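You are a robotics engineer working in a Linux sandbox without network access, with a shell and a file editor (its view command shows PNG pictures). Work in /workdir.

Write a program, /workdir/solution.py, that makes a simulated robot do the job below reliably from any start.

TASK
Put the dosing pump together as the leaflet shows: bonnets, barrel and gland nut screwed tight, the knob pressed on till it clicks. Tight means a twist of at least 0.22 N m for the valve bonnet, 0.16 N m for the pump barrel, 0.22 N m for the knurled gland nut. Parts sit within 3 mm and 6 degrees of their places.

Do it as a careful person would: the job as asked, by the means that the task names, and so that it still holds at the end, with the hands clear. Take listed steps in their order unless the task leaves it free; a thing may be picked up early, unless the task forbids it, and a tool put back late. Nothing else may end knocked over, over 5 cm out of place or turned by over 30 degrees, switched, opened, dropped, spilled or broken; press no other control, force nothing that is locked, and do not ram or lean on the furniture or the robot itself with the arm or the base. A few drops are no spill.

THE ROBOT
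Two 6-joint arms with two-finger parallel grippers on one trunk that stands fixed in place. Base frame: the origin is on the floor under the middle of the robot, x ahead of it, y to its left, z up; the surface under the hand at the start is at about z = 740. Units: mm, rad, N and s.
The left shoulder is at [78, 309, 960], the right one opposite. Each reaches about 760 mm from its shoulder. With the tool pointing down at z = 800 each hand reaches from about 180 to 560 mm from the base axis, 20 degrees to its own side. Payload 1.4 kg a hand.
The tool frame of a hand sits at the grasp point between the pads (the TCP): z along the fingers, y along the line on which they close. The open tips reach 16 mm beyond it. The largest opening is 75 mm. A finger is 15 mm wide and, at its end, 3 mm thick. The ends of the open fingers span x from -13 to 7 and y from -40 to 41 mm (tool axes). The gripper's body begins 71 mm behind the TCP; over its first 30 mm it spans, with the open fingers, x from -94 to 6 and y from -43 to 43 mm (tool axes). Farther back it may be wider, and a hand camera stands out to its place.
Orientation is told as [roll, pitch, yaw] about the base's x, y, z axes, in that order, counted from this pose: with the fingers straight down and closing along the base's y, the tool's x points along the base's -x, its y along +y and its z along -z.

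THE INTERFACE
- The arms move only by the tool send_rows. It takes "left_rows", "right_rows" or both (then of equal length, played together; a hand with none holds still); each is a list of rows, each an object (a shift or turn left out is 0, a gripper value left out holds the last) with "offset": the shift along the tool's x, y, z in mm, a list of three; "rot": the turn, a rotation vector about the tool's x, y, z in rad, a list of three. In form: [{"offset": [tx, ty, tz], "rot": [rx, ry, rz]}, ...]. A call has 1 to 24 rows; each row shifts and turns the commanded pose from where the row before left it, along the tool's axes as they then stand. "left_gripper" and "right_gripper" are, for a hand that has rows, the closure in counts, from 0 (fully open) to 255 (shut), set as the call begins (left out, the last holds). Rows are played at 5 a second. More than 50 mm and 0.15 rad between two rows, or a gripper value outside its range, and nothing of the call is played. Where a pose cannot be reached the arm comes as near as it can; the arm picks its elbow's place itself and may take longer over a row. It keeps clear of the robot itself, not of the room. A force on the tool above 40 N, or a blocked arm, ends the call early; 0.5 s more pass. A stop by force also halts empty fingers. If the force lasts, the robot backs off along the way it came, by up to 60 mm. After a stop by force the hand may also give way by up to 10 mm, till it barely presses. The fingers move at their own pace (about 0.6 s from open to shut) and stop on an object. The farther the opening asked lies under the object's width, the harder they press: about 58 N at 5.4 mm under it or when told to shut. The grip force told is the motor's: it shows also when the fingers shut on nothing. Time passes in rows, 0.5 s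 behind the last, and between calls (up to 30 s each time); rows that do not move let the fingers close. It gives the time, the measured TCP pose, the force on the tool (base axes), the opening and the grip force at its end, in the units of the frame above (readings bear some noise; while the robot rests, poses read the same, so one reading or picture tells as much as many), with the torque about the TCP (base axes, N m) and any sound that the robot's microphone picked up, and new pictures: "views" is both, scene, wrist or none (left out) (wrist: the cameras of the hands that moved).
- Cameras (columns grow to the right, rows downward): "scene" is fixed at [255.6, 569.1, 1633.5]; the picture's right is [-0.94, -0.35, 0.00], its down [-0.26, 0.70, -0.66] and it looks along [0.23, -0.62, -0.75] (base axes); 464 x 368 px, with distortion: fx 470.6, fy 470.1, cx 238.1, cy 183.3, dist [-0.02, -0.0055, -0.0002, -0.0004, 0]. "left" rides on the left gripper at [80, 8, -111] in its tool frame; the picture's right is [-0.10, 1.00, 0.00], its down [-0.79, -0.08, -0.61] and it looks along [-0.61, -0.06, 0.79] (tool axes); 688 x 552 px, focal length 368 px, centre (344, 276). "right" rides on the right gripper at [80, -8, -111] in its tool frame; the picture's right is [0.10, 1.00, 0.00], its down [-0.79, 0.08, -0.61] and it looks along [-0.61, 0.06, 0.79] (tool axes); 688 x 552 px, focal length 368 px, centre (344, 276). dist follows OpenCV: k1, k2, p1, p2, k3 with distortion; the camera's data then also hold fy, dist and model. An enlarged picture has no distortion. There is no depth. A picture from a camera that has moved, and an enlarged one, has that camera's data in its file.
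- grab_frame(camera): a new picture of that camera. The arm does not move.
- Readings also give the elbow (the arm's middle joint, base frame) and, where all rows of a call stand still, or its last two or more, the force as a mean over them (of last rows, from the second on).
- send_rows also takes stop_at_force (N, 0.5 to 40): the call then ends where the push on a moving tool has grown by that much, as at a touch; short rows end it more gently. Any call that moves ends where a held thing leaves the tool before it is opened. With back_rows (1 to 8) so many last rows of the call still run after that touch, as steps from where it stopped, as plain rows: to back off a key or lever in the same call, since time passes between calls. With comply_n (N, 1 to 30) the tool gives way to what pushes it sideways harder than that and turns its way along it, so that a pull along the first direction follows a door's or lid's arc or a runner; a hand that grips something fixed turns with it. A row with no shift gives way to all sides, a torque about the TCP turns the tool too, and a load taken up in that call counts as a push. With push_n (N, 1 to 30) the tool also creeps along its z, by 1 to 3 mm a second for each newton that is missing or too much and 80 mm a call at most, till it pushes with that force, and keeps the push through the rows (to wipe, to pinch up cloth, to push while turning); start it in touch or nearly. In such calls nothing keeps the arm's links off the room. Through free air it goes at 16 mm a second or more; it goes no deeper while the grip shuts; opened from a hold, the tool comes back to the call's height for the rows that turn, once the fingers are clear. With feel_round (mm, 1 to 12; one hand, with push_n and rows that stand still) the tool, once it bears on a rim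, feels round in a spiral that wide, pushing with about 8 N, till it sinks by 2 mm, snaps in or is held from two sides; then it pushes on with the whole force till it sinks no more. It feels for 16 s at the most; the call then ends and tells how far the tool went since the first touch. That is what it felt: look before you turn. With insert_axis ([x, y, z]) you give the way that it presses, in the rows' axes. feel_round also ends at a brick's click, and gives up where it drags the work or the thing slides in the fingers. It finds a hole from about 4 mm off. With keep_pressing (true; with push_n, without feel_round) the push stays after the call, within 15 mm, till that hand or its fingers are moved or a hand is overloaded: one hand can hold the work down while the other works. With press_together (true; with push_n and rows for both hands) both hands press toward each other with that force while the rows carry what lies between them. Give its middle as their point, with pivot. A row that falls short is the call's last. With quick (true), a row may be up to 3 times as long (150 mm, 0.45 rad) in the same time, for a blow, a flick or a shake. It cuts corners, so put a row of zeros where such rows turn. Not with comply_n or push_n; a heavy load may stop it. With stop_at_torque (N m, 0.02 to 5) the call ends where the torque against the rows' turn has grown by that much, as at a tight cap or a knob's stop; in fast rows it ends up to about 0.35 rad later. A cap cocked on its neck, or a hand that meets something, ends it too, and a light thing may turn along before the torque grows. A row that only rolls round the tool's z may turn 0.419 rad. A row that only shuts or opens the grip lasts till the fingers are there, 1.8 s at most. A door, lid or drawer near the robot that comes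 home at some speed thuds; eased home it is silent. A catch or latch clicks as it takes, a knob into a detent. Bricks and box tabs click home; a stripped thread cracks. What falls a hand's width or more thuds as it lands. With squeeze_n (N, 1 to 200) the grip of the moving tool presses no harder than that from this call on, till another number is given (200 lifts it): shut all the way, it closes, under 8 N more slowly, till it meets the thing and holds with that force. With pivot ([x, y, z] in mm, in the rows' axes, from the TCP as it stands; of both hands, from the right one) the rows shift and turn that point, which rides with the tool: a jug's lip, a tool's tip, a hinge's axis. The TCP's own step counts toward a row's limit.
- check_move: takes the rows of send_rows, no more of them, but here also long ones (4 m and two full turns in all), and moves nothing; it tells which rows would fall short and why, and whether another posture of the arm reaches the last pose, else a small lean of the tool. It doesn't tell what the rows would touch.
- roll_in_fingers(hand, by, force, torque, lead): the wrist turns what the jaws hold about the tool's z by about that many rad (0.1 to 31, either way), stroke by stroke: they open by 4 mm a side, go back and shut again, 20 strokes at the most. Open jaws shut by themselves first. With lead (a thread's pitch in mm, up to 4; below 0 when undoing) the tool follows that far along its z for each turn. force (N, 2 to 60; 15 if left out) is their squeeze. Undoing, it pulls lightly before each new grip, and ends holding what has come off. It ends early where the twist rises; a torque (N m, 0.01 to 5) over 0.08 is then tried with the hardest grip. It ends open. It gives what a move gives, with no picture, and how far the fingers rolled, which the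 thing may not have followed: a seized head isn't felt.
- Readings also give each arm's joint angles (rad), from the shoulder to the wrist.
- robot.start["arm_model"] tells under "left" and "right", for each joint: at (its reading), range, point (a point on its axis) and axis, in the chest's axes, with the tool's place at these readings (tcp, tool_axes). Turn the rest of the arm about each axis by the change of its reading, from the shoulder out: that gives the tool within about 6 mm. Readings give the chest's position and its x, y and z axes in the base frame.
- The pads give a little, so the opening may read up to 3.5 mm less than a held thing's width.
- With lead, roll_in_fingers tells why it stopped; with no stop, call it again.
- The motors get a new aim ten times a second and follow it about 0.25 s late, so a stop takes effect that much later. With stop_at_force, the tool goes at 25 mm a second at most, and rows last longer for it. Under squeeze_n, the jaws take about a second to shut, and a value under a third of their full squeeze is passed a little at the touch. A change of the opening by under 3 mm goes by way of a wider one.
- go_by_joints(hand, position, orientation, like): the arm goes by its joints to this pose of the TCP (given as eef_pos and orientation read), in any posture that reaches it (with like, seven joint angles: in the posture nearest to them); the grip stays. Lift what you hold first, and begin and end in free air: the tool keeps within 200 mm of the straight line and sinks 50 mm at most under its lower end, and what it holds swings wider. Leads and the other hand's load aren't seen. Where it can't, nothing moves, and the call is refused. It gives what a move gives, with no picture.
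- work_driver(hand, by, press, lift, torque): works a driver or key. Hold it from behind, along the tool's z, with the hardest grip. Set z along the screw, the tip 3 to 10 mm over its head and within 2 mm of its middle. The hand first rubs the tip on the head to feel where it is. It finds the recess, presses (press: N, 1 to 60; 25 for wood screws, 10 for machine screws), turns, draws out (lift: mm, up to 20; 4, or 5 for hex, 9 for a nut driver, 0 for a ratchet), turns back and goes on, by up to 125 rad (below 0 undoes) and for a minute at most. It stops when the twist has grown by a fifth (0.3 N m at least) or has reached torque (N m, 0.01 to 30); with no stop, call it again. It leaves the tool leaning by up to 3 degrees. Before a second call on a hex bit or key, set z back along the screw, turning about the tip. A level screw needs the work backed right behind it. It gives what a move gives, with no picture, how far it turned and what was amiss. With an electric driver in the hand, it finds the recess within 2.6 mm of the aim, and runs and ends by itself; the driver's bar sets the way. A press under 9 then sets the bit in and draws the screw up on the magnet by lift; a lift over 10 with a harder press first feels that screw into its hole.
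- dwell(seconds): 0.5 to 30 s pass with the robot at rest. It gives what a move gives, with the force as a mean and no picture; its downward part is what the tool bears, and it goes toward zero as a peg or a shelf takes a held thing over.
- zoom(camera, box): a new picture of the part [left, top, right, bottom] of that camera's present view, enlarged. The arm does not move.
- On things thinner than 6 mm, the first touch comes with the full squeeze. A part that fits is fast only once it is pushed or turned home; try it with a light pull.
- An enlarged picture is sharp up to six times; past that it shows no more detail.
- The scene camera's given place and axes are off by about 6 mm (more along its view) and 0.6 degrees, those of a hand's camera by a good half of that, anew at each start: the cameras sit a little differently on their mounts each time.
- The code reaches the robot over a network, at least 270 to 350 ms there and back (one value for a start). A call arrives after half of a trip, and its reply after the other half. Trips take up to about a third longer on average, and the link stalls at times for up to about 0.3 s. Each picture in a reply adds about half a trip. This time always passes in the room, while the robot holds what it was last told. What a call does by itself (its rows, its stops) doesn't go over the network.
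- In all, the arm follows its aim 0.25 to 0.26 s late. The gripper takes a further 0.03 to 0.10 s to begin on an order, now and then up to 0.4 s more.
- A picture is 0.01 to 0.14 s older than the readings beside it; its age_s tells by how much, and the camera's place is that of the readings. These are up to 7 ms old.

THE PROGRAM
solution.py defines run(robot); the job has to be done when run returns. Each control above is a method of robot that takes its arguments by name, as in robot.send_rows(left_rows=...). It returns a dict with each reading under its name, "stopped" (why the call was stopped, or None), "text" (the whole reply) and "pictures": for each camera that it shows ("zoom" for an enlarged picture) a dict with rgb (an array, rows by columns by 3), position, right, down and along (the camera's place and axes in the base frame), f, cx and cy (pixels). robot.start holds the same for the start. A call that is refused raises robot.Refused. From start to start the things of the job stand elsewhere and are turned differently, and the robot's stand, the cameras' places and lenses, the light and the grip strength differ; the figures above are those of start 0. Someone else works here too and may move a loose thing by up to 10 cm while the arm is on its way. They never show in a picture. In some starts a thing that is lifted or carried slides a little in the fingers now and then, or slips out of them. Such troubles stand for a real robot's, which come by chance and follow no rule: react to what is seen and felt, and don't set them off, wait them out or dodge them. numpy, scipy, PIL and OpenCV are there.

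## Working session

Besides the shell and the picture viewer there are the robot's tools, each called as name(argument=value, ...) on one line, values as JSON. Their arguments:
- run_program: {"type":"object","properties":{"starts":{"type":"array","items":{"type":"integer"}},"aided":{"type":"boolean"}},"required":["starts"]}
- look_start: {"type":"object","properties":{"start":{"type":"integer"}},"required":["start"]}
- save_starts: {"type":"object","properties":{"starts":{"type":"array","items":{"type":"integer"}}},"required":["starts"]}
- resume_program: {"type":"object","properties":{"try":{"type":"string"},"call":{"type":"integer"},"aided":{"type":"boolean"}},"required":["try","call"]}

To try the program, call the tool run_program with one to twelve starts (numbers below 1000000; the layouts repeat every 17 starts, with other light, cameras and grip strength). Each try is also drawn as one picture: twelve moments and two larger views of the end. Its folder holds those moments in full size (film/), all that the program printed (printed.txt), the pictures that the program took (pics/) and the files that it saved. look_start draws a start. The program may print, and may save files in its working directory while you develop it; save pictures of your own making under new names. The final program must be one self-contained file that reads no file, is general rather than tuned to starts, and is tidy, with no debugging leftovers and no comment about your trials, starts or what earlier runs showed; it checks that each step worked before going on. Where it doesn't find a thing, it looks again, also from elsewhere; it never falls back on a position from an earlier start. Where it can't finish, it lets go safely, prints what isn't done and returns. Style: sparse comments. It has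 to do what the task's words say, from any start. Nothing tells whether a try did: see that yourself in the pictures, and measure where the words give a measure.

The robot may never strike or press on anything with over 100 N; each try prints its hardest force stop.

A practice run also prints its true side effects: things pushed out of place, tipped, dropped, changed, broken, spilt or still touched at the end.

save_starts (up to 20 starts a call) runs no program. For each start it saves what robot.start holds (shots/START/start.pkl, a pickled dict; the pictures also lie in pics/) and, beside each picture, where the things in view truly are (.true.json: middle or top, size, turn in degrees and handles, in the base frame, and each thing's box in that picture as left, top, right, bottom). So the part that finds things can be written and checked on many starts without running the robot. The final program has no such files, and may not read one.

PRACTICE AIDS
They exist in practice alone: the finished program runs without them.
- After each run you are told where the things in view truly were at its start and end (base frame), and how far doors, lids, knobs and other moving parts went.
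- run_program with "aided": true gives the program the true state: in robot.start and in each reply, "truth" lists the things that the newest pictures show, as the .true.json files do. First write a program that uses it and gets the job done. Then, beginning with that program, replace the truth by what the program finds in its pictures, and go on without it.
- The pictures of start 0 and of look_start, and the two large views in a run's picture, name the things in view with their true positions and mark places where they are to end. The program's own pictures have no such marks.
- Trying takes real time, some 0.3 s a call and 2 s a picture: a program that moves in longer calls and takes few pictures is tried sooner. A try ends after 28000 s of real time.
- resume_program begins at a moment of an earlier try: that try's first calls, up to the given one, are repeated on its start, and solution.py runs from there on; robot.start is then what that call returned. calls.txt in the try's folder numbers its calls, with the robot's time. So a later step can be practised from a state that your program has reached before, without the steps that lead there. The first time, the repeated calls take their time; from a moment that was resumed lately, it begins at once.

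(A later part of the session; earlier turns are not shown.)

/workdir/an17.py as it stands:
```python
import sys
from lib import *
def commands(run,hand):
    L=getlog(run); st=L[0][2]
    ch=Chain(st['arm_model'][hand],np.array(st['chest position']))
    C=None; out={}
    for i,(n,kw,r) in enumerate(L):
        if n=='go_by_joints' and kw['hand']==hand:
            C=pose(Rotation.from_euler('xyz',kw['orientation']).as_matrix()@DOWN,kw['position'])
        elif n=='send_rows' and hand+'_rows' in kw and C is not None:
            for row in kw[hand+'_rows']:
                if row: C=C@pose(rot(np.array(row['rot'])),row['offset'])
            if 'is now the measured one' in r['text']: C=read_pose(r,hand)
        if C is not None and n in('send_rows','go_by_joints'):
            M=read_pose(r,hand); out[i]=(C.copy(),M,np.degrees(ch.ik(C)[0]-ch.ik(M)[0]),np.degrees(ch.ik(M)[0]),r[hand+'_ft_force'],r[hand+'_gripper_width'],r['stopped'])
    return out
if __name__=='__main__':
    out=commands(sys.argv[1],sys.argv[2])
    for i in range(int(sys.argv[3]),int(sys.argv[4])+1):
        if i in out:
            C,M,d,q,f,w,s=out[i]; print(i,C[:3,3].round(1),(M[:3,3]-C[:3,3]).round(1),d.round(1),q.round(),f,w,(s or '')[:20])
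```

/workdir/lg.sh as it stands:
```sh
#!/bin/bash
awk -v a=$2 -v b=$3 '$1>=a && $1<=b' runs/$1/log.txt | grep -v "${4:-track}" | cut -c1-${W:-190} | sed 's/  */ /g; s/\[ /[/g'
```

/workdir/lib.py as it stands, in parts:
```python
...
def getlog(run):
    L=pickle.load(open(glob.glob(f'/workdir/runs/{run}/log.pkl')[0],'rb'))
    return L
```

```bash
cd /workdir && cat an20.py; cat ov.py; cat pv.py; cat t11.py
```

```text
import pickle,numpy as np
np.set_printoptions(precision=2,suppress=True,linewidth=200)
R=pickle.load(open('data/lags.pkl','rb'))
W={"bonnet":1.75,"barrel":1.75,"nut":1.75,"piston":1.4}
S=np.array([75,75,75,10,10,10])
R=[r for r in R if r['still']>=2 and r['tag'] in('hover','gate','down','pic','halfway')]
print(len(R))
for j in range(6):
    U=[r for r in R if r['span'][j]>3.5 or (r['span'][j]>1 and abs(r['moved'][j])>1 and r['moved'][j]*r['d'][j]>0)]
    y=np.array([r['lag'][j] for r in U]); d=np.array([r['d'][j] for r in U]); lev=np.array([r['lev'][j] for r in U])
    wl=np.array([np.degrees(W.get(r['kind'],0)*r['levtip'][j]/S[j]) for r in U])
    X=np.c_[d,d*np.abs(lev),wl,lev,np.ones(len(U))]
    w=np.ones(len(U))
    for _ in range(8):
        c=np.linalg.lstsq(X*w[:,None],y*w,rcond=None)[0]; res=y-X@c; w=1/np.sqrt(1+(res/.5)**2)
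    print('J%d'%(j+1),len(U),c,'mad %.2f'%(1.48*np.median(np.abs(res))),'rms %.2f'%res.std(),'lev',np.percentile(np.abs(lev),[5,50,95]))
    for tag in('hover','gate','down','pic','halfway'):
        m=np.array([r['tag']==tag for r in U])
        if m.sum()>5: print('     ',tag,m.sum(),'+: %.2f'%np.median((y-c[2]*wl)[m&(d>0)]) if (m&(d>0)).any() else '','-: %.2f'%np.median((y-c[2]*wl)[m&(d<0)]) if (m&(d<0)).any() else '',end='')
    print()
    out=[]
    for key in sorted({(r['run'],r['h']) for r in U}):
        m=np.array([(r['run'],r['h'])==key for r in U]); z=y-c[2]*wl
        if (m&(d>0)).sum()>5 and (m&(d<0)).sum()>5: a,b=np.median(z[m&(d>0)]),np.median(z[m&(d<0)]); out.append(((a-b)/2,(a+b)/2))
    out=np.array(out); print('      per arm half-width',np.percentile(out[:,0],[0,25,50,75,100]),'centre',np.percentile(out[:,1],[0,25,50,75,100]))
# ov.py run size cols idx:kind[:n] ... overlay of the model (green = world estimate) on crops
import os; os.environ['MODS']='kin shapes vision'
from lib import *
run=sys.argv[1]; S=int(sys.argv[2]); cols=int(sys.argv[3])
L=getlog(run); D={d['i']:d for d in pickle.load(open(f'runs/{run}/dumps.pkl','rb'))}
ims=[]
for a in sys.argv[4:]:
    i,kind,*n=a.split(':'); d=D[int(i)]; p=unjpg(list(L[int(i)][2]['pictures'].values())[0]); C=d['C']
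    if kind=='load': kind,m,ax=d['load']; m,ax=apply(inv(d['M']),m),ax@d['M'][:3,:3]
    else:
        c=sorted([(apply(inv(C),m),ax@C[:3,:3]) for k,m,ax,_ in d['things'] if k==kind],key=lambda c:norm(c[0])); m,ax=c[int(n[0]) if n else 0]
    sh=SHAPES[kind]; v=View(p['rgb'],p['f'],np.array([p['cx'],p['cy']])-.5,np.ones(p['rgb'].shape[:2],np.uint8),d['table'])
    axes,step=facing(m,ax); E=sh.aspect(int(step))[0]; uv=v.pixel((E[:,:3]-[0,0,sh.height/2])@axes.T+m)
    mid=(uv.min(0)+uv.max(0))/2; half=np.ptp(uv,axis=0).max()/2*1.25+4; k=S/2/half
    M=np.float32([[k,0,S/2-k*mid[0]],[0,k,S/2-k*mid[1]]]); im=cv2.warpAffine(p['rgb'],M,(S,S),flags=cv2.INTER_CUBIC)
    if not os.environ.get('RAW'): dots(im,(uv-mid)*k+S/2,r=14)
    ims.append(cv2.putText(im,a,(2,14),0,.5,(255,255,0)))
sheet(ims,'v/a.png',cols)
from lib import *
L=getlog(sys.argv[1]); cols=int(sys.argv[2]); w=int(sys.argv[3]); ims=[]
crop=eval(os.environ.get('CROP','None'))
for i in map(int,sys.argv[4:]):
    for c,p in L[i][2]['pictures'].items():
        im=unjpg(p)['rgb']
        if crop and c!='zoom': im=im[crop[1]:crop[3],crop[0]:crop[2]]
        ims.append(cv2.putText(cv2.resize(im,(w,w*4//5),interpolation=cv2.INTER_AREA if im.shape[1]>w else cv2.INTER_CUBIC),str(i),(2,14),0,.5,(255,255,0)))
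sheet(ims,'v/a.png',cols)
import os; os.environ['MODS']='kin shapes vision coil world scene arm plan job dev'
from lib import *
import lib
def log(*a): print(*a)
lib.log=log
class R: start={'pictures':{}}; Refused=Exception
lib.Logged(R)
lib.__dict__['__name__']='lib'
def cell(run):
    f=sorted(glob.glob(f'runs/{run}/state_*.pkl'),key=lambda s:int(s.split('_')[-1][:-4]))[0]
    c=lib.restore(open(f,'rb').read())
    c.__dict__.update(fitted={},done=set(),used=[],sweeps=1,missing=[],unsure=False); c.scene.mat=None
    for a in c.arms: a.clicked=False; a.barred=[]
    return c
def chainplan(c,kind,p,tilt,head):
    sc=c.scene; old=sc.loose(kind)[0]; sc.forget(old); sh=SHAPES[kind]; site=c.sites(kind)[0]
    axis=UP if tilt==0 else np.array([np.sin(tilt)*np.cos(head),np.sin(tilt)*np.sin(head),np.cos(tilt)]); mid=np.r_[p,TABLE+sh.rest(tilt)]
    c.fitted={}; out=[]; t0=time.time()
    for k in PLACES:
        if k==kind: break
        for s in c.sites(k): c.expect(k,s)
    for _ in range(4):
        th=Thing(World(),sh,mid,axis,None,1); H=list(c.holds(th,c.round_about(th))); cost,hold=c.direct(H,kind,site,th)
        way=c.relay(th,H,site) if cost>3 else (np.inf,)
        if np.isfinite(cost) and cost<way[0]+2: out.append('direct %.1f slant %d'%(cost,np.degrees(slant(hold.load)))); break
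        if np.isinf(way[0]): out.append('FAIL %d'%len(H)); break
        _,hold,mid,tilt,turns=way; out.append('relay %.1f slant %d tilt %d'%(way[0],np.degrees(slant(hold.load)),np.degrees(tilt)))
        axis=UP if abs(tilt)<.6 else rot((bearing(mid[:2]-hold.arm.chain.base)+turns[0])*UP)@[np.sin(tilt),0,np.cos(tilt)]
        if axis is UP: mid=np.r_[mid[:2],TABLE+sh.height/2]
    for t in c.fitted.values(): sc.forget(t)
    sc.things.append(old)
    return out,round(time.time()-t0,1)
if __name__!='x':
    c=cell('020_start12'); print([(t.kind,t.middle[:2].round().tolist()) for t in c.scene.things])
    for kind,p,tilt,head in eval(sys.argv[1]):
        print(kind,p,tilt,head,*chainplan(c,kind,p,rad(tilt),rad(head)),flush=True)
```

```bash
cd /workdir && export OMP_NUM_THREADS=1 && python an17.py 028_start24 right 0 30; python - <<'E'
from lib import *
L=getlog('028_start24')
for i in range(0,5):
    print(i,L[i][0],{k:(v if not k.endswith('rows') else len(v)) for k,v in L[i][1].items()}); print(L[i][2].get('text','')[:1200] if i in(1,2,3) else '')
E
```

```text
3 [ 303.  -387.3  977.1] [-0.2  0.1 -1.9] [-0.  -0.  -0.4  0.4 -0.   0.1] [-17.   7.  98.  76.  91. -16.] [-1.5, -0.2, 0.0] 74.9 
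4 [ 292.7 -531.9  959.8] [-3.7  3.6  1.9] [-0.3  0.7 -0.6 -0.6 -0.5  0.7] [-44.  20.  84.  74.  90.  -9.] [-0.8, 1.7, 0.1] 74.9 
6 [ 416.9 -597.4 1003.1] [-6.2  3.3  1.6] [ 0.4  1.  -1.  -0.7  0.6  0.5] [-40.  29.  63.  63.  90.   0.] [-3.1, 1.0, -1.5] 74.9 
7 [ 516.8 -361.8 1021.2] [ -3.8  -1.1 -16.9] [ 0.4 -1.2 -1.3 -0.1  0.6 -0.3] [-8. 29. 63. 63. 90.  0.] [-0.2, 0.0, -1.6] 74.9 
8 [ 476.9 -113.5 1019.9] [  2.4  -0.2 -10. ] [ 0.4 -1.1 -0.4  0.6  0.7 -0.2] [24. 29. 62. 63. 90. -0.] [1.0, -0.6, -0.7] 74.9 
9 [294.8 -87.4 968.2] [ 4.5  2.  -4.7] [ 0.5 -1.1  0.3  0.8  0.7  0.5] [41. 20. 85. 75. 90.  9.] [1.5, 1.5, -0.1] 74.9 
10 [ 293.7 -283.2  909. ] [6.4 3.3 3.1] [-0.6  1.4  0.4  1.1 -0.2 -0.7] [ 5. 27. 95. 82. 91.  0.] [0.4, 0.1, 1.4] 74.9 
11 [ 204.  -576.8 1003.2] [ -3.9   5.3 -11.1] [-0.2 -1.  -1.4 -0.4 -0.5  0.5] [-63.  11.  89.  73.  90.   0.] [0.1, 0.6, -2.1] 74.9 
12 [ 204.  -576.8 1003.2] [ -3.9   4.8 -10.3] [-0.1 -0.9 -1.3 -0.3 -0.5  0.5] [-63.  11.  89.  73.  90.   0.] [-1.1, -0.3, -0.6] 74.9 
14 [ 204.  -576.8 1003.2] [-3.8  4.2 -9.9] [-0.1 -1.  -1.1 -0.4 -0.5  0.5] [-63.  11.  89.  73.  90.   0.] [-0.2, 0.4, -0.5] 74.9 
15 [ 204.  -576.8 1003.2] [-3.7  3.9 -9.4] [-0.  -1.  -1.1 -0.4 -0.5  0.5] [-63.  11.  89.  73.  90.   0.] [-0.4, 0.4, -1.8] 74.9 
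16 [ 204.  -576.8 1003.2] [-3.5  3.4 -8.9] [-0.  -0.9 -1.  -0.3 -0.5  0.5] [-63.  11.  89.  73.  90.   1.] [-0.2, 0.1, -1.4] 74.9 
17 [ 204.  -576.8 1003.2] [-3.4  3.1 -8.5] [-0.  -0.9 -0.9 -0.3 -0.5  0.5] [-63.  11.  89.  73.  90.   1.] [0.4, -0.3, -0.5] 74.9 
18 [ 204.  -576.8 1003.2] [-3.3  3.2 -7.9] [-0.  -0.8 -0.9 -0.3 -0.5  0.5] [-63.  11.  89.  73.  90.   1.] [0.2, 0.4, 0.6] 74.9 
19 [ 204.  -576.8 1003.2] [-2.9  1.6 -5.6] [ 0.1 -0.6 -0.6 -0.2 -0.4  0.4] [-63.  11.  88.  73.  90.   1.] [0.6, -0.9, -0.4] 74.9 
21 [ 204.  -576.8 1003.2] [-2.7  1.3 -5. ] [ 0.  -0.7 -0.4 -0.3 -0.4  0.4] [-63.  11.  88.  73.  90.   1.] [-0.3, 0.1, -0.1] 74.9 
22 [ 622.5 -241.3  883.1] [-6.5 -2.1  4.3] [ 0.3  1.5 -1.5 -0.5  0.5 -0.4] [ 6. 43. 73. 27. 90. -1.] [-3.0, -0.1, -0.3] 74.9 
24 [ 589.6 -348.3  895.2] [-0.1  1.3  6.8] [-0.3  1.4 -1.1  0.8 -0.5  0.6] [-5. 45. 62. 45. 90. -1.] [-2.9, -0.3, -0.3] 74.9 
26 [ 199.9 -572.4  996. ] [ 2.7 -6.2 -4.4] [-0.2 -1.3  0.5  0.9 -0.7 -0.3] [-63.  12.  88.  73.  90.  -2.] [1.6, -1.8, 0.2] 74.9 
27 [ 199.9 -572.4  996. ] [ 2.2 -5.7 -4.7] [-0.2 -1.2  0.4  0.9 -0.7 -0.3] [-63.  12.  88.  73.  90.  -2.] [1.0, -1.6, 0.9] 74.9 
29 [ 199.9 -572.4  996. ] [ 1.5 -5.2 -4.6] [-0.1 -1.1  0.2  0.9 -0.7 -0.2] [-63.  11.  89.  73.  90.  -2.] [1.7, -1.8, 0.7] 74.9 
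0 start {}

1 go_by_joints {'hand': 'left', 'position': [298.9999862290705, 292.39995337864724, 1019.0000090835899], 'orientation': [-0.001999997872977758, -0.003999917693477517, -0.0070000262885349], 'like': [0.026, 0.045, 0.0, 1.632, 1.461, 1.569, 0.021]}
t: 1.1
left_eef_pos: [298.8, 292.7, 1017.0]
left_orientation: [-0.002, -0.004, -0.005]
left_ft_force: [0.0, 0.2, -1.5]
left_wrist_torque: [-0.04, -0.01, 0.04]
left_gripper_width: 75.3
left_finger_force: 0.1
left_joint angles: [0.026, 0.045, 0.0, 1.63, 1.463, 1.569, 0.021]
left_elbow: [90.2, 298.0, 1224.3]
right_eef_pos: [303.1, -387.3, 975.1]
right_orientation: [-0.007, 0.022, -0.007]
right_ft_force: [0.3, 0.8, 1.0]
right_wrist_torque: [-0.01, -0.03, 0.03]
right_gripper_width: 74.9
right_finger_force: 0.0
right_joint angles: [-0.29, 0.124, 0.0, 1.717, 1.319, 1.583, -0.281]
right_elbow: [110.1, -315.5, 1222.1]
chest position: [-0.1, 0.2, 959.9]
chest axes: [[1.0, 0.0, 0.0], [0.0, 1.0, 0.0], [0.0, 0.0, 1.0]]
2 send_rows {'left_rows': 15, 'views': 'none'}
t: 5.0
left_eef_pos: [198.2, 572.5, 991.5]
left_orientation: [0.018, -0.106, 1.096]
left_ft_force: [-0.4, -1.8, -0.3]
left_wrist_torque: [-0.01, 0.01, 0.05]
left_gripper_width: 75.3
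left_finger_force: 0.1
left_joint angles: [-1.093, 0.199, 0.0, 1.548, 1.288, 1.59, 0.003]
left_elbow: [96.6, 362.8, 1217.4]
right_eef_pos: [303.1, -387.3, 975.1]
right_orientation: [-0.007, 0.022, -0.009]
right_ft_force: [0.3, 0.4, -0.1]
right_wrist_torque: [0.03, 0.01, 0.0]
right_gripper_width: 74.9
right_finger_force: 0.1
right_joint angles: [-0.29, 0.124, 0.0, 1.717, 1.319, 1.583, -0.281]
right_elbow: [110.1, -315.5, 1222.1]
left joints allow a turn about the tool's z of: [2.094, -2.094]
chest position: [-0.1, 0.2, 959.9]
chest axes: [[1.0, 0.0, 0.0], [0.0, 1.0, 0.0], [0.0, 0.0, 1.0]]
3 go_by_joints {'hand': 'right', 'position': [302.9999940209994, -387.30001718006184, 977.0999957910194], 'orientation': [-0.006999894939285127, 0.020999934025345945, -0.009000010332542134], 'like': [-0.29, 0.124, 0.0, 1.717, 1.319, 1.583, -0.281]}
t: 6.1
left_eef_pos: [198.2, 572.6, 991.6]
left_orientation: [0.018, -0.106, 1.096]
left_ft_force: [-0.7, -1.6, -0.9]
left_wrist_torque: [-0.02, 0.0, 0.0]
left_gripper_width: 75.3
left_finger_force: 0.1
left_joint angles: [-1.093, 0.199, 0.0, 1.548, 1.288, 1.59, 0.003]
left_elbow: [96.6, 362.8, 1217.4]
right_eef_pos: [302.8, -387.2, 975.2]
right_orientation: [-0.007, 0.022, -0.007]
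right_ft_force: [-1.5, -0.2, 0.0]
right_wrist_torque: [-0.01, -0.01, 0.02]
right_gripper_width: 74.9
right_finger_force: 0.0
right_joint angles: [-0.29, 0.124, 0.0, 1.717, 1.321, 1.583, -0.281]
right_elbow: [110.1, -315.5, 1222.1]
chest position: [-0.1, 0.2, 959.9]
chest axes: [[1.0, 0.0, 0.0], [0.0, 1.0, 0.0], [0.0, 0.0, 1.0]]
4 send_rows {'right_rows': 14, 'right_gripper': 0, 'views': 'wrist'}
```

```bash
cd /workdir && export OMP_NUM_THREADS=1 && python an20.py
```

```text
1798
J1 993 [ 0.41  0.    0.    0.   -0.01] mad 0.14 rms 0.20 lev [0. 0. 0.]
      hover 143 +: 0.39 -: -0.42      gate 162 +: 0.39 -: -0.46      down 126 +: 0.42 -: -0.43      pic 561 +: 0.39 -: -0.39
      per arm half-width [0.31 0.36 0.41 0.43 0.54] centre [-0.43 -0.04 -0.01  0.03  0.13]
J2 1398 [ 0.43  2.08 -0.91  0.14 -0.24] mad 0.26 rms 0.37 lev [0.3  0.44 0.55]
      hover 169 +: 1.09 -: -1.58      gate 169 +: 1.25 -: -1.60      down 241 +: 1.12       pic 787 +: 1.06 -: -1.49      halfway 32 +: 1.15 
      per arm half-width [1.09 1.28 1.31 1.38 1.52] centre [-0.42 -0.28 -0.2  -0.12  0.55]
J3 1495 [ 0.28  2.07 -0.78 -2.23  0.45] mad 0.43 rms 0.69 lev [0.21 0.29 0.33]
      hover 190 +: 0.66 -: -0.48      gate 206 +: 0.72       down 194 +: 0.66 -: -1.01      pic 858 +: 0.66 -: -1.07      halfway 47 +: 0.77 
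      per arm half-width [0.48 0.79 0.9  0.96 1.22] centre [-1.78 -0.36 -0.23 -0.13  0.21]
J4 1651 [ 0.56  4.5  -0.91  0.29 -0.04] mad 0.40 rms 0.59 lev [0.   0.06 0.09]
      hover 206  -: -0.83      gate 290  -: -0.87      down 242 +: 0.13 -: -0.85      pic 863 +: 0.71 -: -0.74      halfway 50  -: -1.03
      per arm half-width [0.5  0.68 0.79 0.85 1.22] centre [-0.32 -0.18  0.03  0.09  0.86]
J5 1102 [ 0.66  8.48 -0.37 -2.34  0.01] mad 0.20 rms 0.23 lev [0.   0.   0.02]
      hover 207 +: 0.65 -: -0.62      gate 273 +: 0.70 -: -0.71      down 158 +: 0.75 -: -0.73      pic 445 +: 0.70 -: -0.67      halfway 19 +: 0.57 -: -0.63
      per arm half-width [0.47 0.62 0.7  0.75 0.96] centre [-0.1  -0.04  0.03  0.06  0.66]
J6 1234 [  0.61 565.76  -2.98 447.68   0.01] mad 0.19 rms 0.44 lev [0. 0. 0.]
      hover 207 +: 0.66 -: -0.64      gate 268 +: 0.65 -: -0.62      down 157 +: 0.63 -: -0.62      pic 592 +: 0.60 -: -0.59      halfway 10 +: 0.66 -: -0.58
      per arm half-width [0.47 0.57 0.6  0.64 0.7 ] centre [-0.12 -0.05 -0.    0.08  0.2 ]
```

```bash
cd /workdir && export OMP_NUM_THREADS=1 && python an17.py 028_start24 right 30 900 | awk 'NR%6==0' | cut -c1-170 | head -60; grep "STOP\|TROUBLE" runs/028_start24/log.txt
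```

```text
36 [ 199.9 -572.4  996. ] [ 0.4 -3.9 -4.6] [-0.  -0.9  0.   0.7 -0.6 -0.2] [-63.  11.  89.  73.  90.  -2.] [-0.2, -0.7, 0.4] 74.9 
42 [ 199.9 -572.4  996. ] [ 0.1 -3.4 -4.4] [ 0.1 -0.8 -0.1  0.7 -0.4 -0.2] [-63.  11.  89.  73.  89.  -2.] [0.6, -1.5, -0.2] 74.9 
48 [ 199.9 -572.4  996. ] [-0.3 -2.6 -3.9] [ 0.  -0.5 -0.3  0.7 -0.5 -0.2] [-63.  11.  89.  73.  90.  -2.] [0.7, -0.2, -0.5] 74.9 
54 [ 199.9 -572.4  996. ] [-0.7 -2.6 -3.6] [ 0.1 -0.4 -0.3  0.7 -0.5 -0.1] [-63.  11.  89.  73.  90.  -2.] [-0.7, -0.5, 1.0] 74.9 
60 [ 199.9 -572.4  996. ] [-0.8 -2.3 -3.2] [ 0.1 -0.4 -0.3  0.6 -0.4 -0.1] [-63.  11.  89.  73.  89.  -2.] [0.4, -0.3, -1.0] 74.9 
66 [ 199.9 -572.4  996. ] [-0.7 -2.2 -2.8] [ 0.1 -0.4 -0.2  0.5 -0.4 -0.1] [-63.  11.  89.  73.  89.  -2.] [0.1, 0.1, 0.1] 74.9 
72 [ 199.9 -572.4  996. ] [-0.7 -2.  -2.5] [ 0.1 -0.2 -0.3  0.6 -0.4 -0.1] [-63.  11.  89.  73.  89.  -2.] [-0.1, 0.0, -0.2] 74.9 
78 [ 199.9 -572.4  996. ] [-0.6 -1.6 -2.5] [ 0.1 -0.2 -0.4  0.6 -0.3 -0.1] [-63.  11.  89.  73.  89.  -2.] [-0.5, -0.5, 0.3] 74.9 
84 [ 199.9 -572.4  996. ] [-0.7 -1.4 -2.3] [ 0.1 -0.1 -0.4  0.5 -0.2 -0. ] [-63.  10.  89.  73.  89.  -2.] [0.2, 0.1, -0.1] 74.9 
91 [ 199.9 -572.4  996. ] [-0.7 -1.3 -2.1] [ 0.1 -0.1 -0.3  0.5 -0.2 -0. ] [-63.  10.  89.  73.  89.  -2.] [-0.3, 0.0, 0.6] 74.9 
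97 [ 199.9 -572.4  996. ] [-0.8 -1.5 -2.1] [ 0.1 -0.1 -0.3  0.5 -0.2  0. ] [-63.  11.  89.  73.  89.  -2.] [0.1, -0.2, 0.5] 74.9 
103 [ 199.9 -572.4  996. ] [-0.8 -1.4 -2. ] [ 0.1 -0.1 -0.3  0.5 -0.2  0. ] [-63.  10.  89.  73.  89.  -2.] [-0.2, 0.8, -0.5] 74.9 
110 [ 199.9 -572.4  996. ] [-0.8 -1.3 -1.9] [ 0.2 -0.1 -0.3  0.4 -0.1  0.1] [-63.  10.  89.  73.  89.  -2.] [0.0, -0.7, 0.8] 74.9 
116 [ 199.9 -572.4  996. ] [-0.8 -1.2 -1.8] [ 0.2 -0.1 -0.3  0.4 -0.1  0.1] [-63.  10.  89.  73.  89.  -2.] [0.0, -0.4, -0.5] 74.9 
122 [ 199.9 -572.4  996. ] [-0.8 -1.2 -1.8] [ 0.2 -0.1 -0.3  0.4 -0.1  0.1] [-63.  10.  89.  73.  89.  -2.] [0.8, -0.2, 0.8] 74.9 
128 [ 199.9 -572.4  996. ] [-0.7 -1.1 -1.7] [ 0.1 -0.1 -0.3  0.4 -0.1  0. ] [-63.  10.  89.  73.  89.  -2.] [0.2, 0.1, -1.0] 74.9 
134 [ 199.9 -572.4  996. ] [-0.9 -1.2 -1.7] [ 0.2 -0.1 -0.3  0.4 -0.1  0.1] [-63.  10.  89.  73.  89.  -2.] [0.1, -0.1, -0.5] 74.9 
140 [ 199.9 -572.4  996. ] [-0.9 -1.3 -1.7] [ 0.2  0.  -0.4  0.5 -0.1  0.1] [-63.  10.  89.  73.  89.  -2.] [-0.8, 0.5, 0.4] 74.9 
146 [ 199.9 -572.4  996. ] [-0.9 -1.3 -1.6] [ 0.2  0.  -0.4  0.5 -0.1  0.1] [-63.  10.  89.  73.  89.  -2.] [-0.3, -0.1, 0.5] 74.9 
152 [ 199.9 -572.4  996. ] [-0.9 -1.3 -1.6] [ 0.2  0.  -0.4  0.5 -0.1  0.1] [-63.  10.  89.  73.  89.  -2.] [0.3, 0.4, -0.3] 74.9 
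158 [ 199.9 -572.4  996. ] [-0.9 -1.3 -1.6] [ 0.2 -0.1 -0.2  0.4 -0.1  0.1] [-63.  10.  89.  73.  89.  -2.] [0.6, 0.1, -0.1] 74.9 
164 [ 199.9 -572.4  996. ] [-0.9 -1.4 -1.7] [ 0.2 -0.1 -0.2  0.4 -0.1  0.1] [-63.  10.  89.  73.  89.  -2.] [0.1, 0.1, -0.2] 74.9 
170 [ 199.9 -572.4  996. ] [-0.9 -1.3 -1.7] [ 0.2 -0.1 -0.3  0.4 -0.1  0.1] [-63.  10.  89.  73.  89.  -2.] [0.1, -0.2, -1.0] 74.9 
176 [ 199.9 -572.4  996. ] [-0.9 -1.3 -1.7] [ 0.2 -0.1 -0.3  0.4 -0.1  0.1] [-63.  10.  89.  73.  89.  -2.] [0.5, 0.2, -0.7] 74.9 
182 [ 199.9 -572.4  996. ] [-0.9 -1.3 -1.7] [ 0.2 -0.1 -0.3  0.4 -0.1  0.1] [-63.  10.  89.  73.  89.  -2.] [0.1, 0.0, -0.2] 74.9 
188 [ 199.9 -572.4  996. ] [-0.9 -1.3 -1.7] [ 0.2 -0.1 -0.3  0.4 -0.1  0.1] [-63.  10.  89.  73.  89.  -2.] [0.3, 0.0, -0.7] 74.9 
194 [ 199.9 -572.4  996. ] [-0.9 -1.3 -1.7] [ 0.2 -0.1 -0.3  0.4 -0.1  0.1] [-63.  10.  89.  73.  89.  -2.] [0.0, 0.3, 0.4] 74.9 
200 [ 199.9 -572.4  996. ] [-0.9 -1.3 -1.7] [ 0.2 -0.1 -0.3  0.4 -0.1  0.1] [-63.  10.  89.  73.  89.  -2.] [-0.5, -0.4, 0.5] 74.9 
206 [ 199.9 -572.4  996. ] [-0.9 -1.3 -1.7] [ 0.2 -0.1 -0.3  0.4 -0.1  0.1] [-63.  10.  89.  73.  89.  -2.] [0.1, -0.5, 0.0] 74.9 
212 [ 199.9 -572.4  996. ] [-0.9 -1.3 -1.7] [ 0.2 -0.1 -0.3  0.4 -0.1  0.1] [-63.  10.  89.  73.  89.  -2.] [-0.3, 0.4, -0.4] 74.9 
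218 [ 199.9 -572.4  996. ] [-0.9 -1.4 -1.7] [ 0.2 -0.1 -0.2  0.4 -0.1  0.1] [-63.  10.  89.  73.  89.  -2.] [0.7, -0.5, -0.2] 74.9 
224 [ 199.9 -572.4  996. ] [-0.9 -1.4 -1.7] [ 0.2 -0.1 -0.2  0.4 -0.1  0.1] [-63.  10.  89.  73.  89.  -2.] [-0.2, -0.1, 0.2] 74.9 
230 [ 199.9 -572.4  996. ] [-0.9 -1.4 -1.7] [ 0.2 -0.1 -0.2  0.4 -0.1  0.1] [-63.  10.  89.  73.  89.  -2.] [0.0, -0.2, 0.7] 74.9 
236 [ 199.9 -572.4  996. ] [-0.9 -1.4 -1.7] [ 0.2 -0.1 -0.2  0.4 -0.1  0.1] [-63.  10.  89.  73.  89.  -2.] [-0.4, 0.4, 0.1] 74.9 
242 [ 199.9 -572.4  996. ] [-0.9 -1.4 -1.7] [ 0.2 -0.1 -0.2  0.4 -0.1  0.1] [-63.  10.  89.  73.  89.  -2.] [-0.3, 0.5, 0.0] 74.9 
248 [ 199.9 -572.4  996. ] [-0.8 -1.4 -1.7] [ 0.2 -0.1 -0.2  0.4 -0.1  0.1] [-63.  10.  89.  73.  89.  -2.] [-0.9, -0.4, 0.3] 74.9 
254 [ 426.4 -259.7  793.3] [ -7.2  -2.  -12.6] [-0.1 -1.7 -0.8  1.  -0.6  0. ] [  6.  21. 134.  -7.  90.  -1.] [0.6, -0.3, -1.8] 37.5 
260 [482.5 102.6 818.4] [0.  0.1 0.8] [ 0.   0.2 -0.2  0.1  0.  -0. ] [ 43.  58.  57.  32.  84. -11.] [1.2, 2.0, 2.8] 37.5 
266 [ 562.2 -106.2  789.9] [ 3.5 -0.  11.2] [-0.   1.3 -0.2  0.2 -0.4  0.1] [21. 46. 87.  9. 90. -1.] [-1.2, -0.3, 0.8] 54.4 
272 [482.7 112.8 921.6] [ -8.6 -10.9 -45.3] [ 0.5 -2.6 -3.2  0.6  1.1 -0.8] [46. 49. 64. 30. 93. -7.] [-0.3, -0.9, -4.4] 39.6 
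278 [482.7 112.8 921.6] [-11.4 -12.3 -49.1] [ 0.3 -2.6 -3.8  0.6  0.9 -0.8] [46. 49. 65. 30. 94. -7.] [-0.6, -0.2, -4.3] 39.6 
285 [488.2 106.9 914.2] [-10.6 -10.1 -46.1] [-0.2 -2.6 -3.5  0.9 -0.5  0.4] [44. 49. 66. 29. 90. -2.] [-0.1, 0.6, -4.3] 39.6 
291 [454.2  79.  914.8] [ -8.8  -9.6 -42.5] [ 0.  -2.3 -4.2  2.  -0.1  0.3] [44. 47. 64. 42. 90. -0.] [-0.7, 0.3, -4.4] 39.6 
299 [312.9  58.5 814. ] [-7.7 -6.1 -5.9] [-0.6 -0.  -0.4 -1.7 -0.6 -0.8] [ 57.  26. 121.  -4.  94.   1.] [-0.2, 0.5, -1.8] 39.6 
305 [343.3  27.3 875.2] [ -5.6  -3.5 -17.3] [-0.5 -1.5 -1.8  1.9 -0.6 -0.4] [ 50.  17. 120.   3.  90.  -2.] [0.1, 0.4, -0.5] 49.5 
312 [ 200.6 -571.   999.7] [ -4.7  -1.3 -12.5] [ 0.7 -0.7 -2.1  1.6 -0.2  0.6] [-63.  10.  92.  71.  89.  -2.] [0.2, -0.4, -1.2] 49.5 
319 [ 200.6 -571.   999.7] [ -4.3  -2.  -10. ] [ 0.7 -0.4 -1.8  1.6 -0.1  0.6] [-63.   9.  91.  71.  89.  -3.] [0.7, -0.4, -0.9] 49.5 
325 [ 200.6 -571.   999.7] [-4.1 -2.4 -9.1] [ 0.7 -0.4 -1.7  1.6 -0.2  0.5] [-63.   9.  91.  71.  89.  -2.] [0.3, -0.2, 0.4] 49.5 
331 [ 200.6 -571.   999.7] [-4.  -2.3 -8.4] [ 0.8 -0.2 -1.6  1.5 -0.   0.6] [-63.   9.  91.  71.  89.  -2.] [-0.5, -0.5, 0.2] 49.5 
337 [ 200.6 -571.   999.7] [-4.1 -2.4 -8.2] [ 0.7 -0.3 -1.6  1.5 -0.2  0.5] [-63.   9.  91.  71.  89.  -2.] [0.6, -0.3, 0.3] 49.5 
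343 [ 200.6 -571.   999.7] [-4.1 -2.4 -8.2] [ 0.7 -0.3 -1.6  1.5 -0.2  0.5] [-63.   9.  91.  71.  89.  -2.] [0.7, 1.0, -0.7] 49.5 
349 [ 200.6 -571.   999.7] [-4.2 -2.4 -8.2] [ 0.7 -0.2 -1.6  1.5 -0.1  0.6] [-63.   9.  91.  71.  89.  -2.] [0.5, 0.2, 0.0] 49.5 
355 [ 200.6 -571.   999.7] [-4.2 -2.4 -8.3] [ 0.7 -0.2 -1.6  1.5 -0.1  0.6] [-63.   9.  91.  71.  89.  -2.] [-0.4, -0.6, 0.7] 49.5 
362 [ 200.6 -571.   999.7] [-4.3 -2.4 -8.3] [ 0.8 -0.2 -1.6  1.5 -0.1  0.6] [-63.   9.  91.  71.  89.  -2.] [-0.1, -0.3, -0.2] 49.5 
369 [ 200.6 -571.   999.7] [-4.3 -2.3 -8.3] [ 0.7 -0.2 -1.6  1.5 -0.1  0.6] [-63.   9.  91.  71.  89.  -2.] [0.5, 1.2, 0.4] 49.5 
376 [ 200.6 -571.   999.7] [-4.3 -2.3 -8.3] [ 0.7 -0.2 -1.6  1.5 -0.1  0.6] [-63.   9.  91.  71.  89.  -2.] [-0.3, 0.5, 0.3] 49.5 
382 [ 200.6 -571.   999.7] [-4.3 -2.3 -8.3] [ 0.7 -0.2 -1.6  1.5 -0.1  0.6] [-63.   9.  91.  71.  89.  -2.] [-0.7, -0.2, -0.7] 49.5 
388 [ 200.6 -571.   999.7] [-4.3 -2.3 -8.3] [ 0.7 -0.2 -1.6  1.5 -0.1  0.6] [-63.   9.  91.  71.  89.  -2.] [-0.9, 0.0, 0.6] 49.5 
394 [ 200.6 -571.   999.7] [-4.3 -2.3 -8.3] [ 0.7 -0.2 -1.6  1.5 -0.1  0.6] [-63.   9.  91.  71.  89.  -2.] [-0.5, 0.1, -0.3] 49.5 
400 [ 200.6 -571.   999.7] [-4.3 -2.3 -8.3] [ 0.7 -0.2 -1.6  1.5 -0.1  0.6] [-63.   9.  91.  71.  89.  -2.] [-0.4, -0.1, 1.0] 49.5 
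130 STOP stopped in row 4 (left hand): the torque grew by the amount asked; the commanded pose is now the measured one []
208 STOP stopped in row 4 (left hand): the torque grew by the amount asked; the commanded pose is now the measured one []
239 STOP stopped in row 3 (left hand): the torque grew by the amount asked; the commanded pose is now the measured one []
284 TROUBLE the barrel doesn't go in
297 TROUBLE the ring doesn't sit right
327 TROUBLE the ring doesn't come over its place
336 STOP stopped in row 7 (left hand): the force on the tool passed its limit at 47 N (the readings are from after the stop); the commanded pose is now the measured one []
336 TROUBLE the left arm was stopped: stopped in row 7 (left hand): the force on the tool passed its limit at 47 N (the readings are from after the stop); the commanded pose is now the measured one
345 STOP stopped in row 7 (left hand): the force on the tool passed its limit at 55 N (the readings are from after the stop); the commanded pose is now the measured one []
345 TROUBLE the left arm was stopped: stopped in row 7 (left hand): the force on the tool passed its limit at 55 N (the readings are from after the stop); the commanded pose is now the measured one
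360 STOP stopped in row 7 (left hand): the held thing left the tool; the commanded pose is now the measured one []
360 TROUBLE the ring fell from the fingers
369 TROUBLE the ring can't be reached
429 STOP stopped in row 3 (left hand): the torque grew by the amount asked; the commanded pose is now the measured one []
445 STOP stopped in row 3 (left hand): the torque grew by the amount asked; the commanded pose is now the measured one []
577 STOP stopped in row 3 (left hand): the torque grew by the amount asked; the commanded pose is now the measured one []
```

```bash
cd /workdir && export OMP_NUM_THREADS=1 && python an17.py 028_start24 right 250 275 | cut -c1-170; W=150 ./lg.sh 028_start24 248 272 'track\|load'; python - <<'E'
from lib import *
L=getlog('028_start24')
for i in range(250,272):
    t=[l for l in L[i][2].get('text','').split('\n') if not any(l.startswith(k) for k in('left_','right_','chest','t:','truth','{','['))]
    print(i,L[i][0],{k:(v if not k.endswith('rows') else len(v)) for k,v in L[i][1].items()},[x[:200] for x in t])
E
```

```text
250 [ 414.  -260.2  801.3] [ 3.2 -1.6  5.5] [ 0.6  0.7  0.5 -0.5  0.8  0.5] [  9.  19. 126.   9.  97.   4.] [-0.9, -0.3, 0.8] 53.0 
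251 [ 413.4 -261.   781.7] [ 4.1 -0.7  5.9] [-0.1  0.7  0.5 -0.4 -0.7 -0.3] [  8.  21. 131.  -1.  94.   1.] [0.2, 0.7, 1.4] 53.0 
252 [ 415.5 -259.6  754.3] [ 5.  -0.7  4.7] [-0.1  0.5  0.4 -0.1 -0.7 -0.4] [  6.  26. 135. -12.  90.  -1.] [0.4, 0.0, 0.2] 53.0 
253 [ 415.5 -259.6  754.3] [ 4.8 -0.8  4.5] [-0.1  0.5  0.3  0.2 -0.6 -0.3] [  6.  26. 135. -13.  90.  -1.] [-0.8, 1.0, 3.4] 37.5 
254 [ 426.4 -259.7  793.3] [ -7.2  -2.  -12.6] [-0.1 -1.7 -0.8  1.  -0.6  0. ] [  6.  21. 134.  -7.  90.  -1.] [0.6, -0.3, -1.8] 37.5 
255 [474.6 105.1 847.7] [0.8 1.  5.8] [-0.   1.6 -2.2  2.  -0.1 -0.3] [46. 56. 54. 37. 94. -7.] [-2.8, -3.0, 0.1] 37.5 
256 [477.9  99.5 820.1] [ 0.4  1.  12.5] [-0.3  1.6 -0.5 -0.1 -0.9 -0.5] [44. 57. 57. 34. 90. -9.] [-0.6, 0.6, 1.2] 37.5 
257 [476.8 104.5 841.2] [ 1.4 -4.1 -3.1] [ 0.6  1.2 -3.2  2.5  1.   0.5] [45. 57. 56. 36. 92. -8.] [-2.6, -2.7, -1.2] 37.5 
258 [480.6 102.5 815.3] [ 0.1  2.1 13.1] [-0.4  1.6 -0.5 -0.  -0.8 -0.4] [ 44.  58.  56.  34.  87. -10.] [-0.3, -0.1, 0.7] 37.5 
259 [481.4 100.9 802.5] [ 1.1  1.7 15.9] [-0.1  1.9 -0.5 -0.2 -0.3 -0.3] [ 43.  59.  57.  32.  84. -11.] [-0.7, 0.2, 3.6] 37.5 
260 [482.5 102.6 818.4] [0.  0.1 0.8] [ 0.   0.2 -0.2  0.1  0.  -0. ] [ 43.  58.  57.  32.  84. -11.] [1.2, 2.0, 2.8] 37.5 
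261 [482.5 102.6 818.4] [-1.2 -0.8 -1.8] [-0.   0.1 -0.6  0.3 -0.  -0. ] [ 43.  58.  58.  32.  84. -11.] [1.7, 0.8, 0.4] 48.2 
262 [484.4 102.  859.6] [ -5.5  -4.3 -25.5] [-0.2 -1.7 -1.8  1.2 -0.6 -0.3] [ 42.  57.  56.  36.  83. -11.] [0.0, 0.2, -1.6] 48.2 
263 [ 567.3 -107.9  892.6] [ -2.5   1.8 -13.5] [-0.  -1.4 -0.1  0.2  1.   0.8] [23. 41. 76. 27. 98.  2.] [2.8, 1.0, -0.3] 54.4 
264 [ 567.6 -106.   874.2] [ -2.6  -1.7 -11.3] [-0.1 -1.3  0.2 -0.5 -0.8 -0.5] [22. 41. 81. 22. 94.  0.] [2.8, 1.2, 0.5] 54.4 
265 [ 563.9 -105.3  808.3] [ 3.   0.5 12.4] [-0.1  1.2  0.5 -0.7 -0.7 -0.3] [21. 44. 85. 13. 90. -1.] [-0.1, -0.1, 1.0] 54.4 
266 [ 562.2 -106.2  789.9] [ 3.5 -0.  11.2] [-0.   1.3 -0.2  0.2 -0.4  0.1] [21. 46. 87.  9. 90. -1.] [-1.2, -0.3, 0.8] 54.4 
267 [ 562.2 -106.2  789.9] [ 3.4  0.3 10.8] [ 0.   1.3 -0.2  0.3 -0.3  0. ] [21. 46. 87.  9. 90. -1.] [-1.2, 0.5, 3.3] 39.6 
268 [ 577.3 -103.2  851.1] [-18.2  -7.9 -40.4] [-0.  -2.8 -2.6  0.3 -0.4  0.1] [21. 44. 87. 12. 90. -1.] [0.0, -0.5, -4.1] 39.6 
269 [477.6 112.9 905.3] [-11.6  -8.  -14.8] [-0.2  1.  -3.9  0.4  0.3 -0.4] [47. 47. 63. 32. 94. -8.] [-3.1, -3.2, -3.1] 39.6 
270 [486.8 112.2 887.3] [-10.   -7.4  -3.8] [-0.4  1.1 -1.8 -1.6 -0.8  0.4] [45. 48. 64. 30. 93. -4.] [0.4, -0.4, -2.1] 39.6 
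271 [486.  106.9 866.3] [-7.6 -5.  -2. ] [-0.4  0.8 -1.2 -1.3 -0.7  0.5] [44. 50. 66. 27. 91. -3.] [-0.1, -1.0, -1.8] 39.6 
272 [482.7 112.8 921.6] [ -8.6 -10.9 -45.3] [ 0.5 -2.6 -3.2  0.6  1.1 -0.8] [46. 49. 64. 30. 93. -7.] [-0.3, -0.9, -4.4] 39.6 
273 [487.  107.8 869.8] [-9.1 -7.7 -3.8] [-0.3  1.  -1.6 -1.6 -0.7  0.7] [44. 49. 66. 28. 91. -3.] [0.1, -0.2, -1.6] 39.6 
274 [482.7 112.8 921.6] [ -9.7 -11.1 -47.6] [ 0.3 -2.9 -3.   0.3  0.7 -0.9] [46. 49. 64. 30. 94. -6.] [-0.6, 0.0, -4.3] 39.6 
275 [487.8 109.1 871.6] [-7.9 -7.8 -3.1] [-0.2  0.9 -1.3 -1.7 -0.7  0.7] [44. 49. 65. 28. 91. -3.] [-0.6, 0.5, -1.6] 39.6 
252 down [0.32 0.12 -0.89]
253 shut 37.50 59.90
256 hover [-2.42 -3.66 -5.15] [53.25 30.3 ]
258 gate [-0.52 1.09 0.58] [-0.09 0.04 0.02 0.04 0.05 0.1 ]
259 reading [0.66 -0.39 1.4 ]
259 seen [0.66 -0.39 1.4 ] [-0.7, 0.2, 3.6] [([486.0, 100.0, 798.0], 46.0, 0)]
262 sits? ring True [0.69 -0.22 0.33] 0.63 [([486.0, 100.0, 798.0], 46.0, 0)]
262 CHECKPOINT
262 fetch barrel 1.12 inf 52
262 take barrel [563.07 -111.98 779.73] 0.17 right [35. 20.47 0. ]
266 down [0.09 -0.82 -1.21]
267 shut 39.60 59.40
270 hover [-2.71 -0.15 2.02] [43.19 36.03]
271 gate [-2.77 -2.27 -6.85] [0.05 -0.3 -0.77 0.25 0.19 0.02]
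250 send_rows {'right_rows': 17, 'squeeze_n': 200, 'right_gripper': 75, 'views': 'none'} ["right joints allow a turn about the tool's z of: [2.094, -2.269]"]
251 send_rows {'right_rows': 19, 'views': 'wrist'} ["right joints allow a turn about the tool's z of: [2.094, -2.094]"]
252 send_rows {'right_rows': 16, 'views': 'none'} ["right joints allow a turn about the tool's z of: [2.094, -2.094]"]
253 send_rows {'right_rows': 5, 'right_gripper': 255, 'views': 'none'} ["right joints allow a turn about the tool's z of: [2.094, -2.094]"]
254 send_rows {'right_rows': 7, 'views': 'none'} ["right joints allow a turn about the tool's z of: [2.094, -2.094]"]
255 send_rows {'right_rows': 19, 'views': 'none'} ["right joints allow a turn about the tool's z of: [2.269, -1.92]"]
256 send_rows {'right_rows': 15, 'views': 'wrist'} ["right joints allow a turn about the tool's z of: [2.269, -1.92]"]
257 send_rows {'right_rows': 5, 'views': 'none'} ["right joints allow a turn about the tool's z of: [2.269, -1.92]"]
258 send_rows {'right_rows': 20, 'views': 'none'} ["right joints allow a turn about the tool's z of: [2.269, -1.92]"]
259 send_rows {'right_rows': 12, 'views': 'none'} ["right joints allow a turn about the tool's z of: [2.269, -1.92]"]
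260 send_rows {'right_rows': 2, 'views': 'none'} ["right joints allow a turn about the tool's z of: [2.269, -1.92]"]
261 send_rows {'right_rows': 3, 'right_gripper': 92, 'views': 'none'} ["right joints allow a turn about the tool's z of: [2.269, -1.92]"]
262 send_rows {'right_rows': 10, 'views': 'wrist'} ["right joints allow a turn about the tool's z of: [2.269, -1.745]"]
263 send_rows {'right_rows': 12, 'squeeze_n': 200, 'right_gripper': 71, 'views': 'none'} ["right joints allow a turn about the tool's z of: [1.92, -2.094]"]
264 send_rows {'right_rows': 15, 'views': 'wrist'} ["right joints allow a turn about the tool's z of: [2.094, -2.094]"]
265 send_rows {'right_rows': 17, 'views': 'none'} ["right joints allow a turn about the tool's z of: [2.094, -2.094]"]
266 send_rows {'right_rows': 13, 'views': 'none'} ["right joints allow a turn about the tool's z of: [2.094, -2.094]"]
267 send_rows {'right_rows': 5, 'right_gripper': 255, 'views': 'none'} ["right joints allow a turn about the tool's z of: [2.094, -2.094]"]
268 send_rows {'right_rows': 7, 'views': 'none'} ["right joints allow a turn about the tool's z of: [2.094, -2.094]"]
269 send_rows {'right_rows': 17, 'views': 'none'} ["right joints allow a turn about the tool's z of: [2.269, -1.92]"]
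270 send_rows {'right_rows': 18, 'views': 'wrist'} ["right joints allow a turn about the tool's z of: [2.094, -1.92]"]
271 send_rows {'right_rows': 14, 'views': 'none'} ["right joints allow a turn about the tool's z of: [2.094, -1.92]"]
```

```bash
cd /workdir && export OMP_NUM_THREADS=1 && cat > an21.py <<'E'
from an17 import *
for run in sorted(os.listdir('runs')):
    if run[:3] not in('021','027','028','020'): continue
    for h in('right','left'):
        try: out=commands(run,h)
        except Exception as e: print(run,e); continue
        ks=sorted(out); res=[]; n=0
        for a,b in zip(ks,ks[1:]+[None]):
            same=b is not None and np.allclose(out[a][0],out[b][0])
            n+=same
            if not same:
                if n>20: res.append('%d:%s'%(a,(out[a][1][:3,3]-out[a][0][:3,3]).round().astype(int)))
                n=0
        print(run,h,' '.join(res))
E
python an21.py
```

```text
020_start0 right 
020_start0 left 113:[ 2  1 -3]
020_start11 right 61:[ 0 -2 -2] 210:[ 0  0 -1] 386:[ 3 -1 -3]
020_start11 left 
020_start12 right 86:[1 0 0] 138:[ 1 -1 -1] 266:[ 1  1 -1]
020_start12 left 110:[ 0  2 -1] 195:[ 0  0 -1] 570:[ 1  3 -4]
020_start2 right 35:[ 0 -2 -3] 153:[ 0  0 -1]
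020_start2 left 182:[ 1  2 -1]
020_start4 right 278:[ 0 -1  0] 355:[-2  0 -2] 506:[-1  1 -2]
020_start4 left 
020_start7 right 225:[0 0 1] 356:[-1 -6 -4] 441:[ 1 -9 -4]
020_start7 left 312:[1 2 0] 392:[-1  0 -2] 514:[ 0  2 -2]
021_start18 right 120:[ 0 -1  0] 224:[ 0  2 -1] 290:[ 4 -2 -4] 405:[ 4 -4 -8] 503:[ 6 -6 -9]
021_start18 left 159:[ 0  3 -4] 365:[ 0  1 -2] 450:[ 0  1 -3]
021_start20 right 79:[ 0 -1 -1]
021_start20 left 
021_start25 right 
021_start25 left 174:[ 0  0 -1] 398:[ 2  2 -5]
021_start30 right 205:[ 1 -1  0] 367:[ 2 -1 -2] 500:[ 0 -3 -2]
021_start30 left 279:[ 1  2 -1] 422:[-1  1 -1]
021_start77 right 114:[ 0  0 -1] 201:[ 0 -2 -1]
021_start77 left 431:[0 1 0]
027_start0 right 39:[-2  1 -2] 211:[-3 -3 -3]
027_start0 left 483:[ 0  1 -5]
027_start14 right 472:[-1  1  0]
027_start14 left 
027_start15 right 51:[ 1 -3 -3]
027_start15 left 127:[1 2 0] 480:[2 2 0]
027_start20 right 99:[ 1 -1 -1] 289:[-1 -3 -3] 350:[ 1 -5 -7] 425:[ 4 -7 -9] 497:[ 4 -7 -6]
027_start20 left 130:[ 1  0 -2] 215:[ 2 -3 -3] 385:[-1  0 -2]
027_start6 right 188:[ 0 -1  2] 306:[0 0 1] 419:[ 1 -3 -3] 573:[ 3 -4 -9]
027_start6 left 376:[-1  1 -2] 456:[-1 -2 -2] 527:[-1  0 -2]
028_start19 right 79:[ 0 -2 -1] 285:[ 1 -1 -2] 365:[ 1 -3 -3] 414:[ 0 -3 -4] 516:[ 0 -3 -1]
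028_start19 left 206:[1 2 1]
028_start21 right 307:[-1  1  0] 413:[1 0 1] 520:[ 0 -1 -2]
028_start21 left 
028_start22 right 245:[-1  1  0] 315:[ 1 -1 -2] 445:[ 0 -1 -3]
028_start22 left 
028_start24 right 249:[-1 -1 -2] 465:[-4 -2 -8] 587:[-2 -4 -8]
028_start24 left 306:[ 1  2 -2] 611:[ 1  3 -2]
028_start27 right 41:[ 0  1 -2] 192:[ 0 -1 -2]
028_start27 left 82:[ 0  1 -1] 123:[ 4  4 -3] 381:[-1  1 -1] 792:[ 2  2 -3]
```

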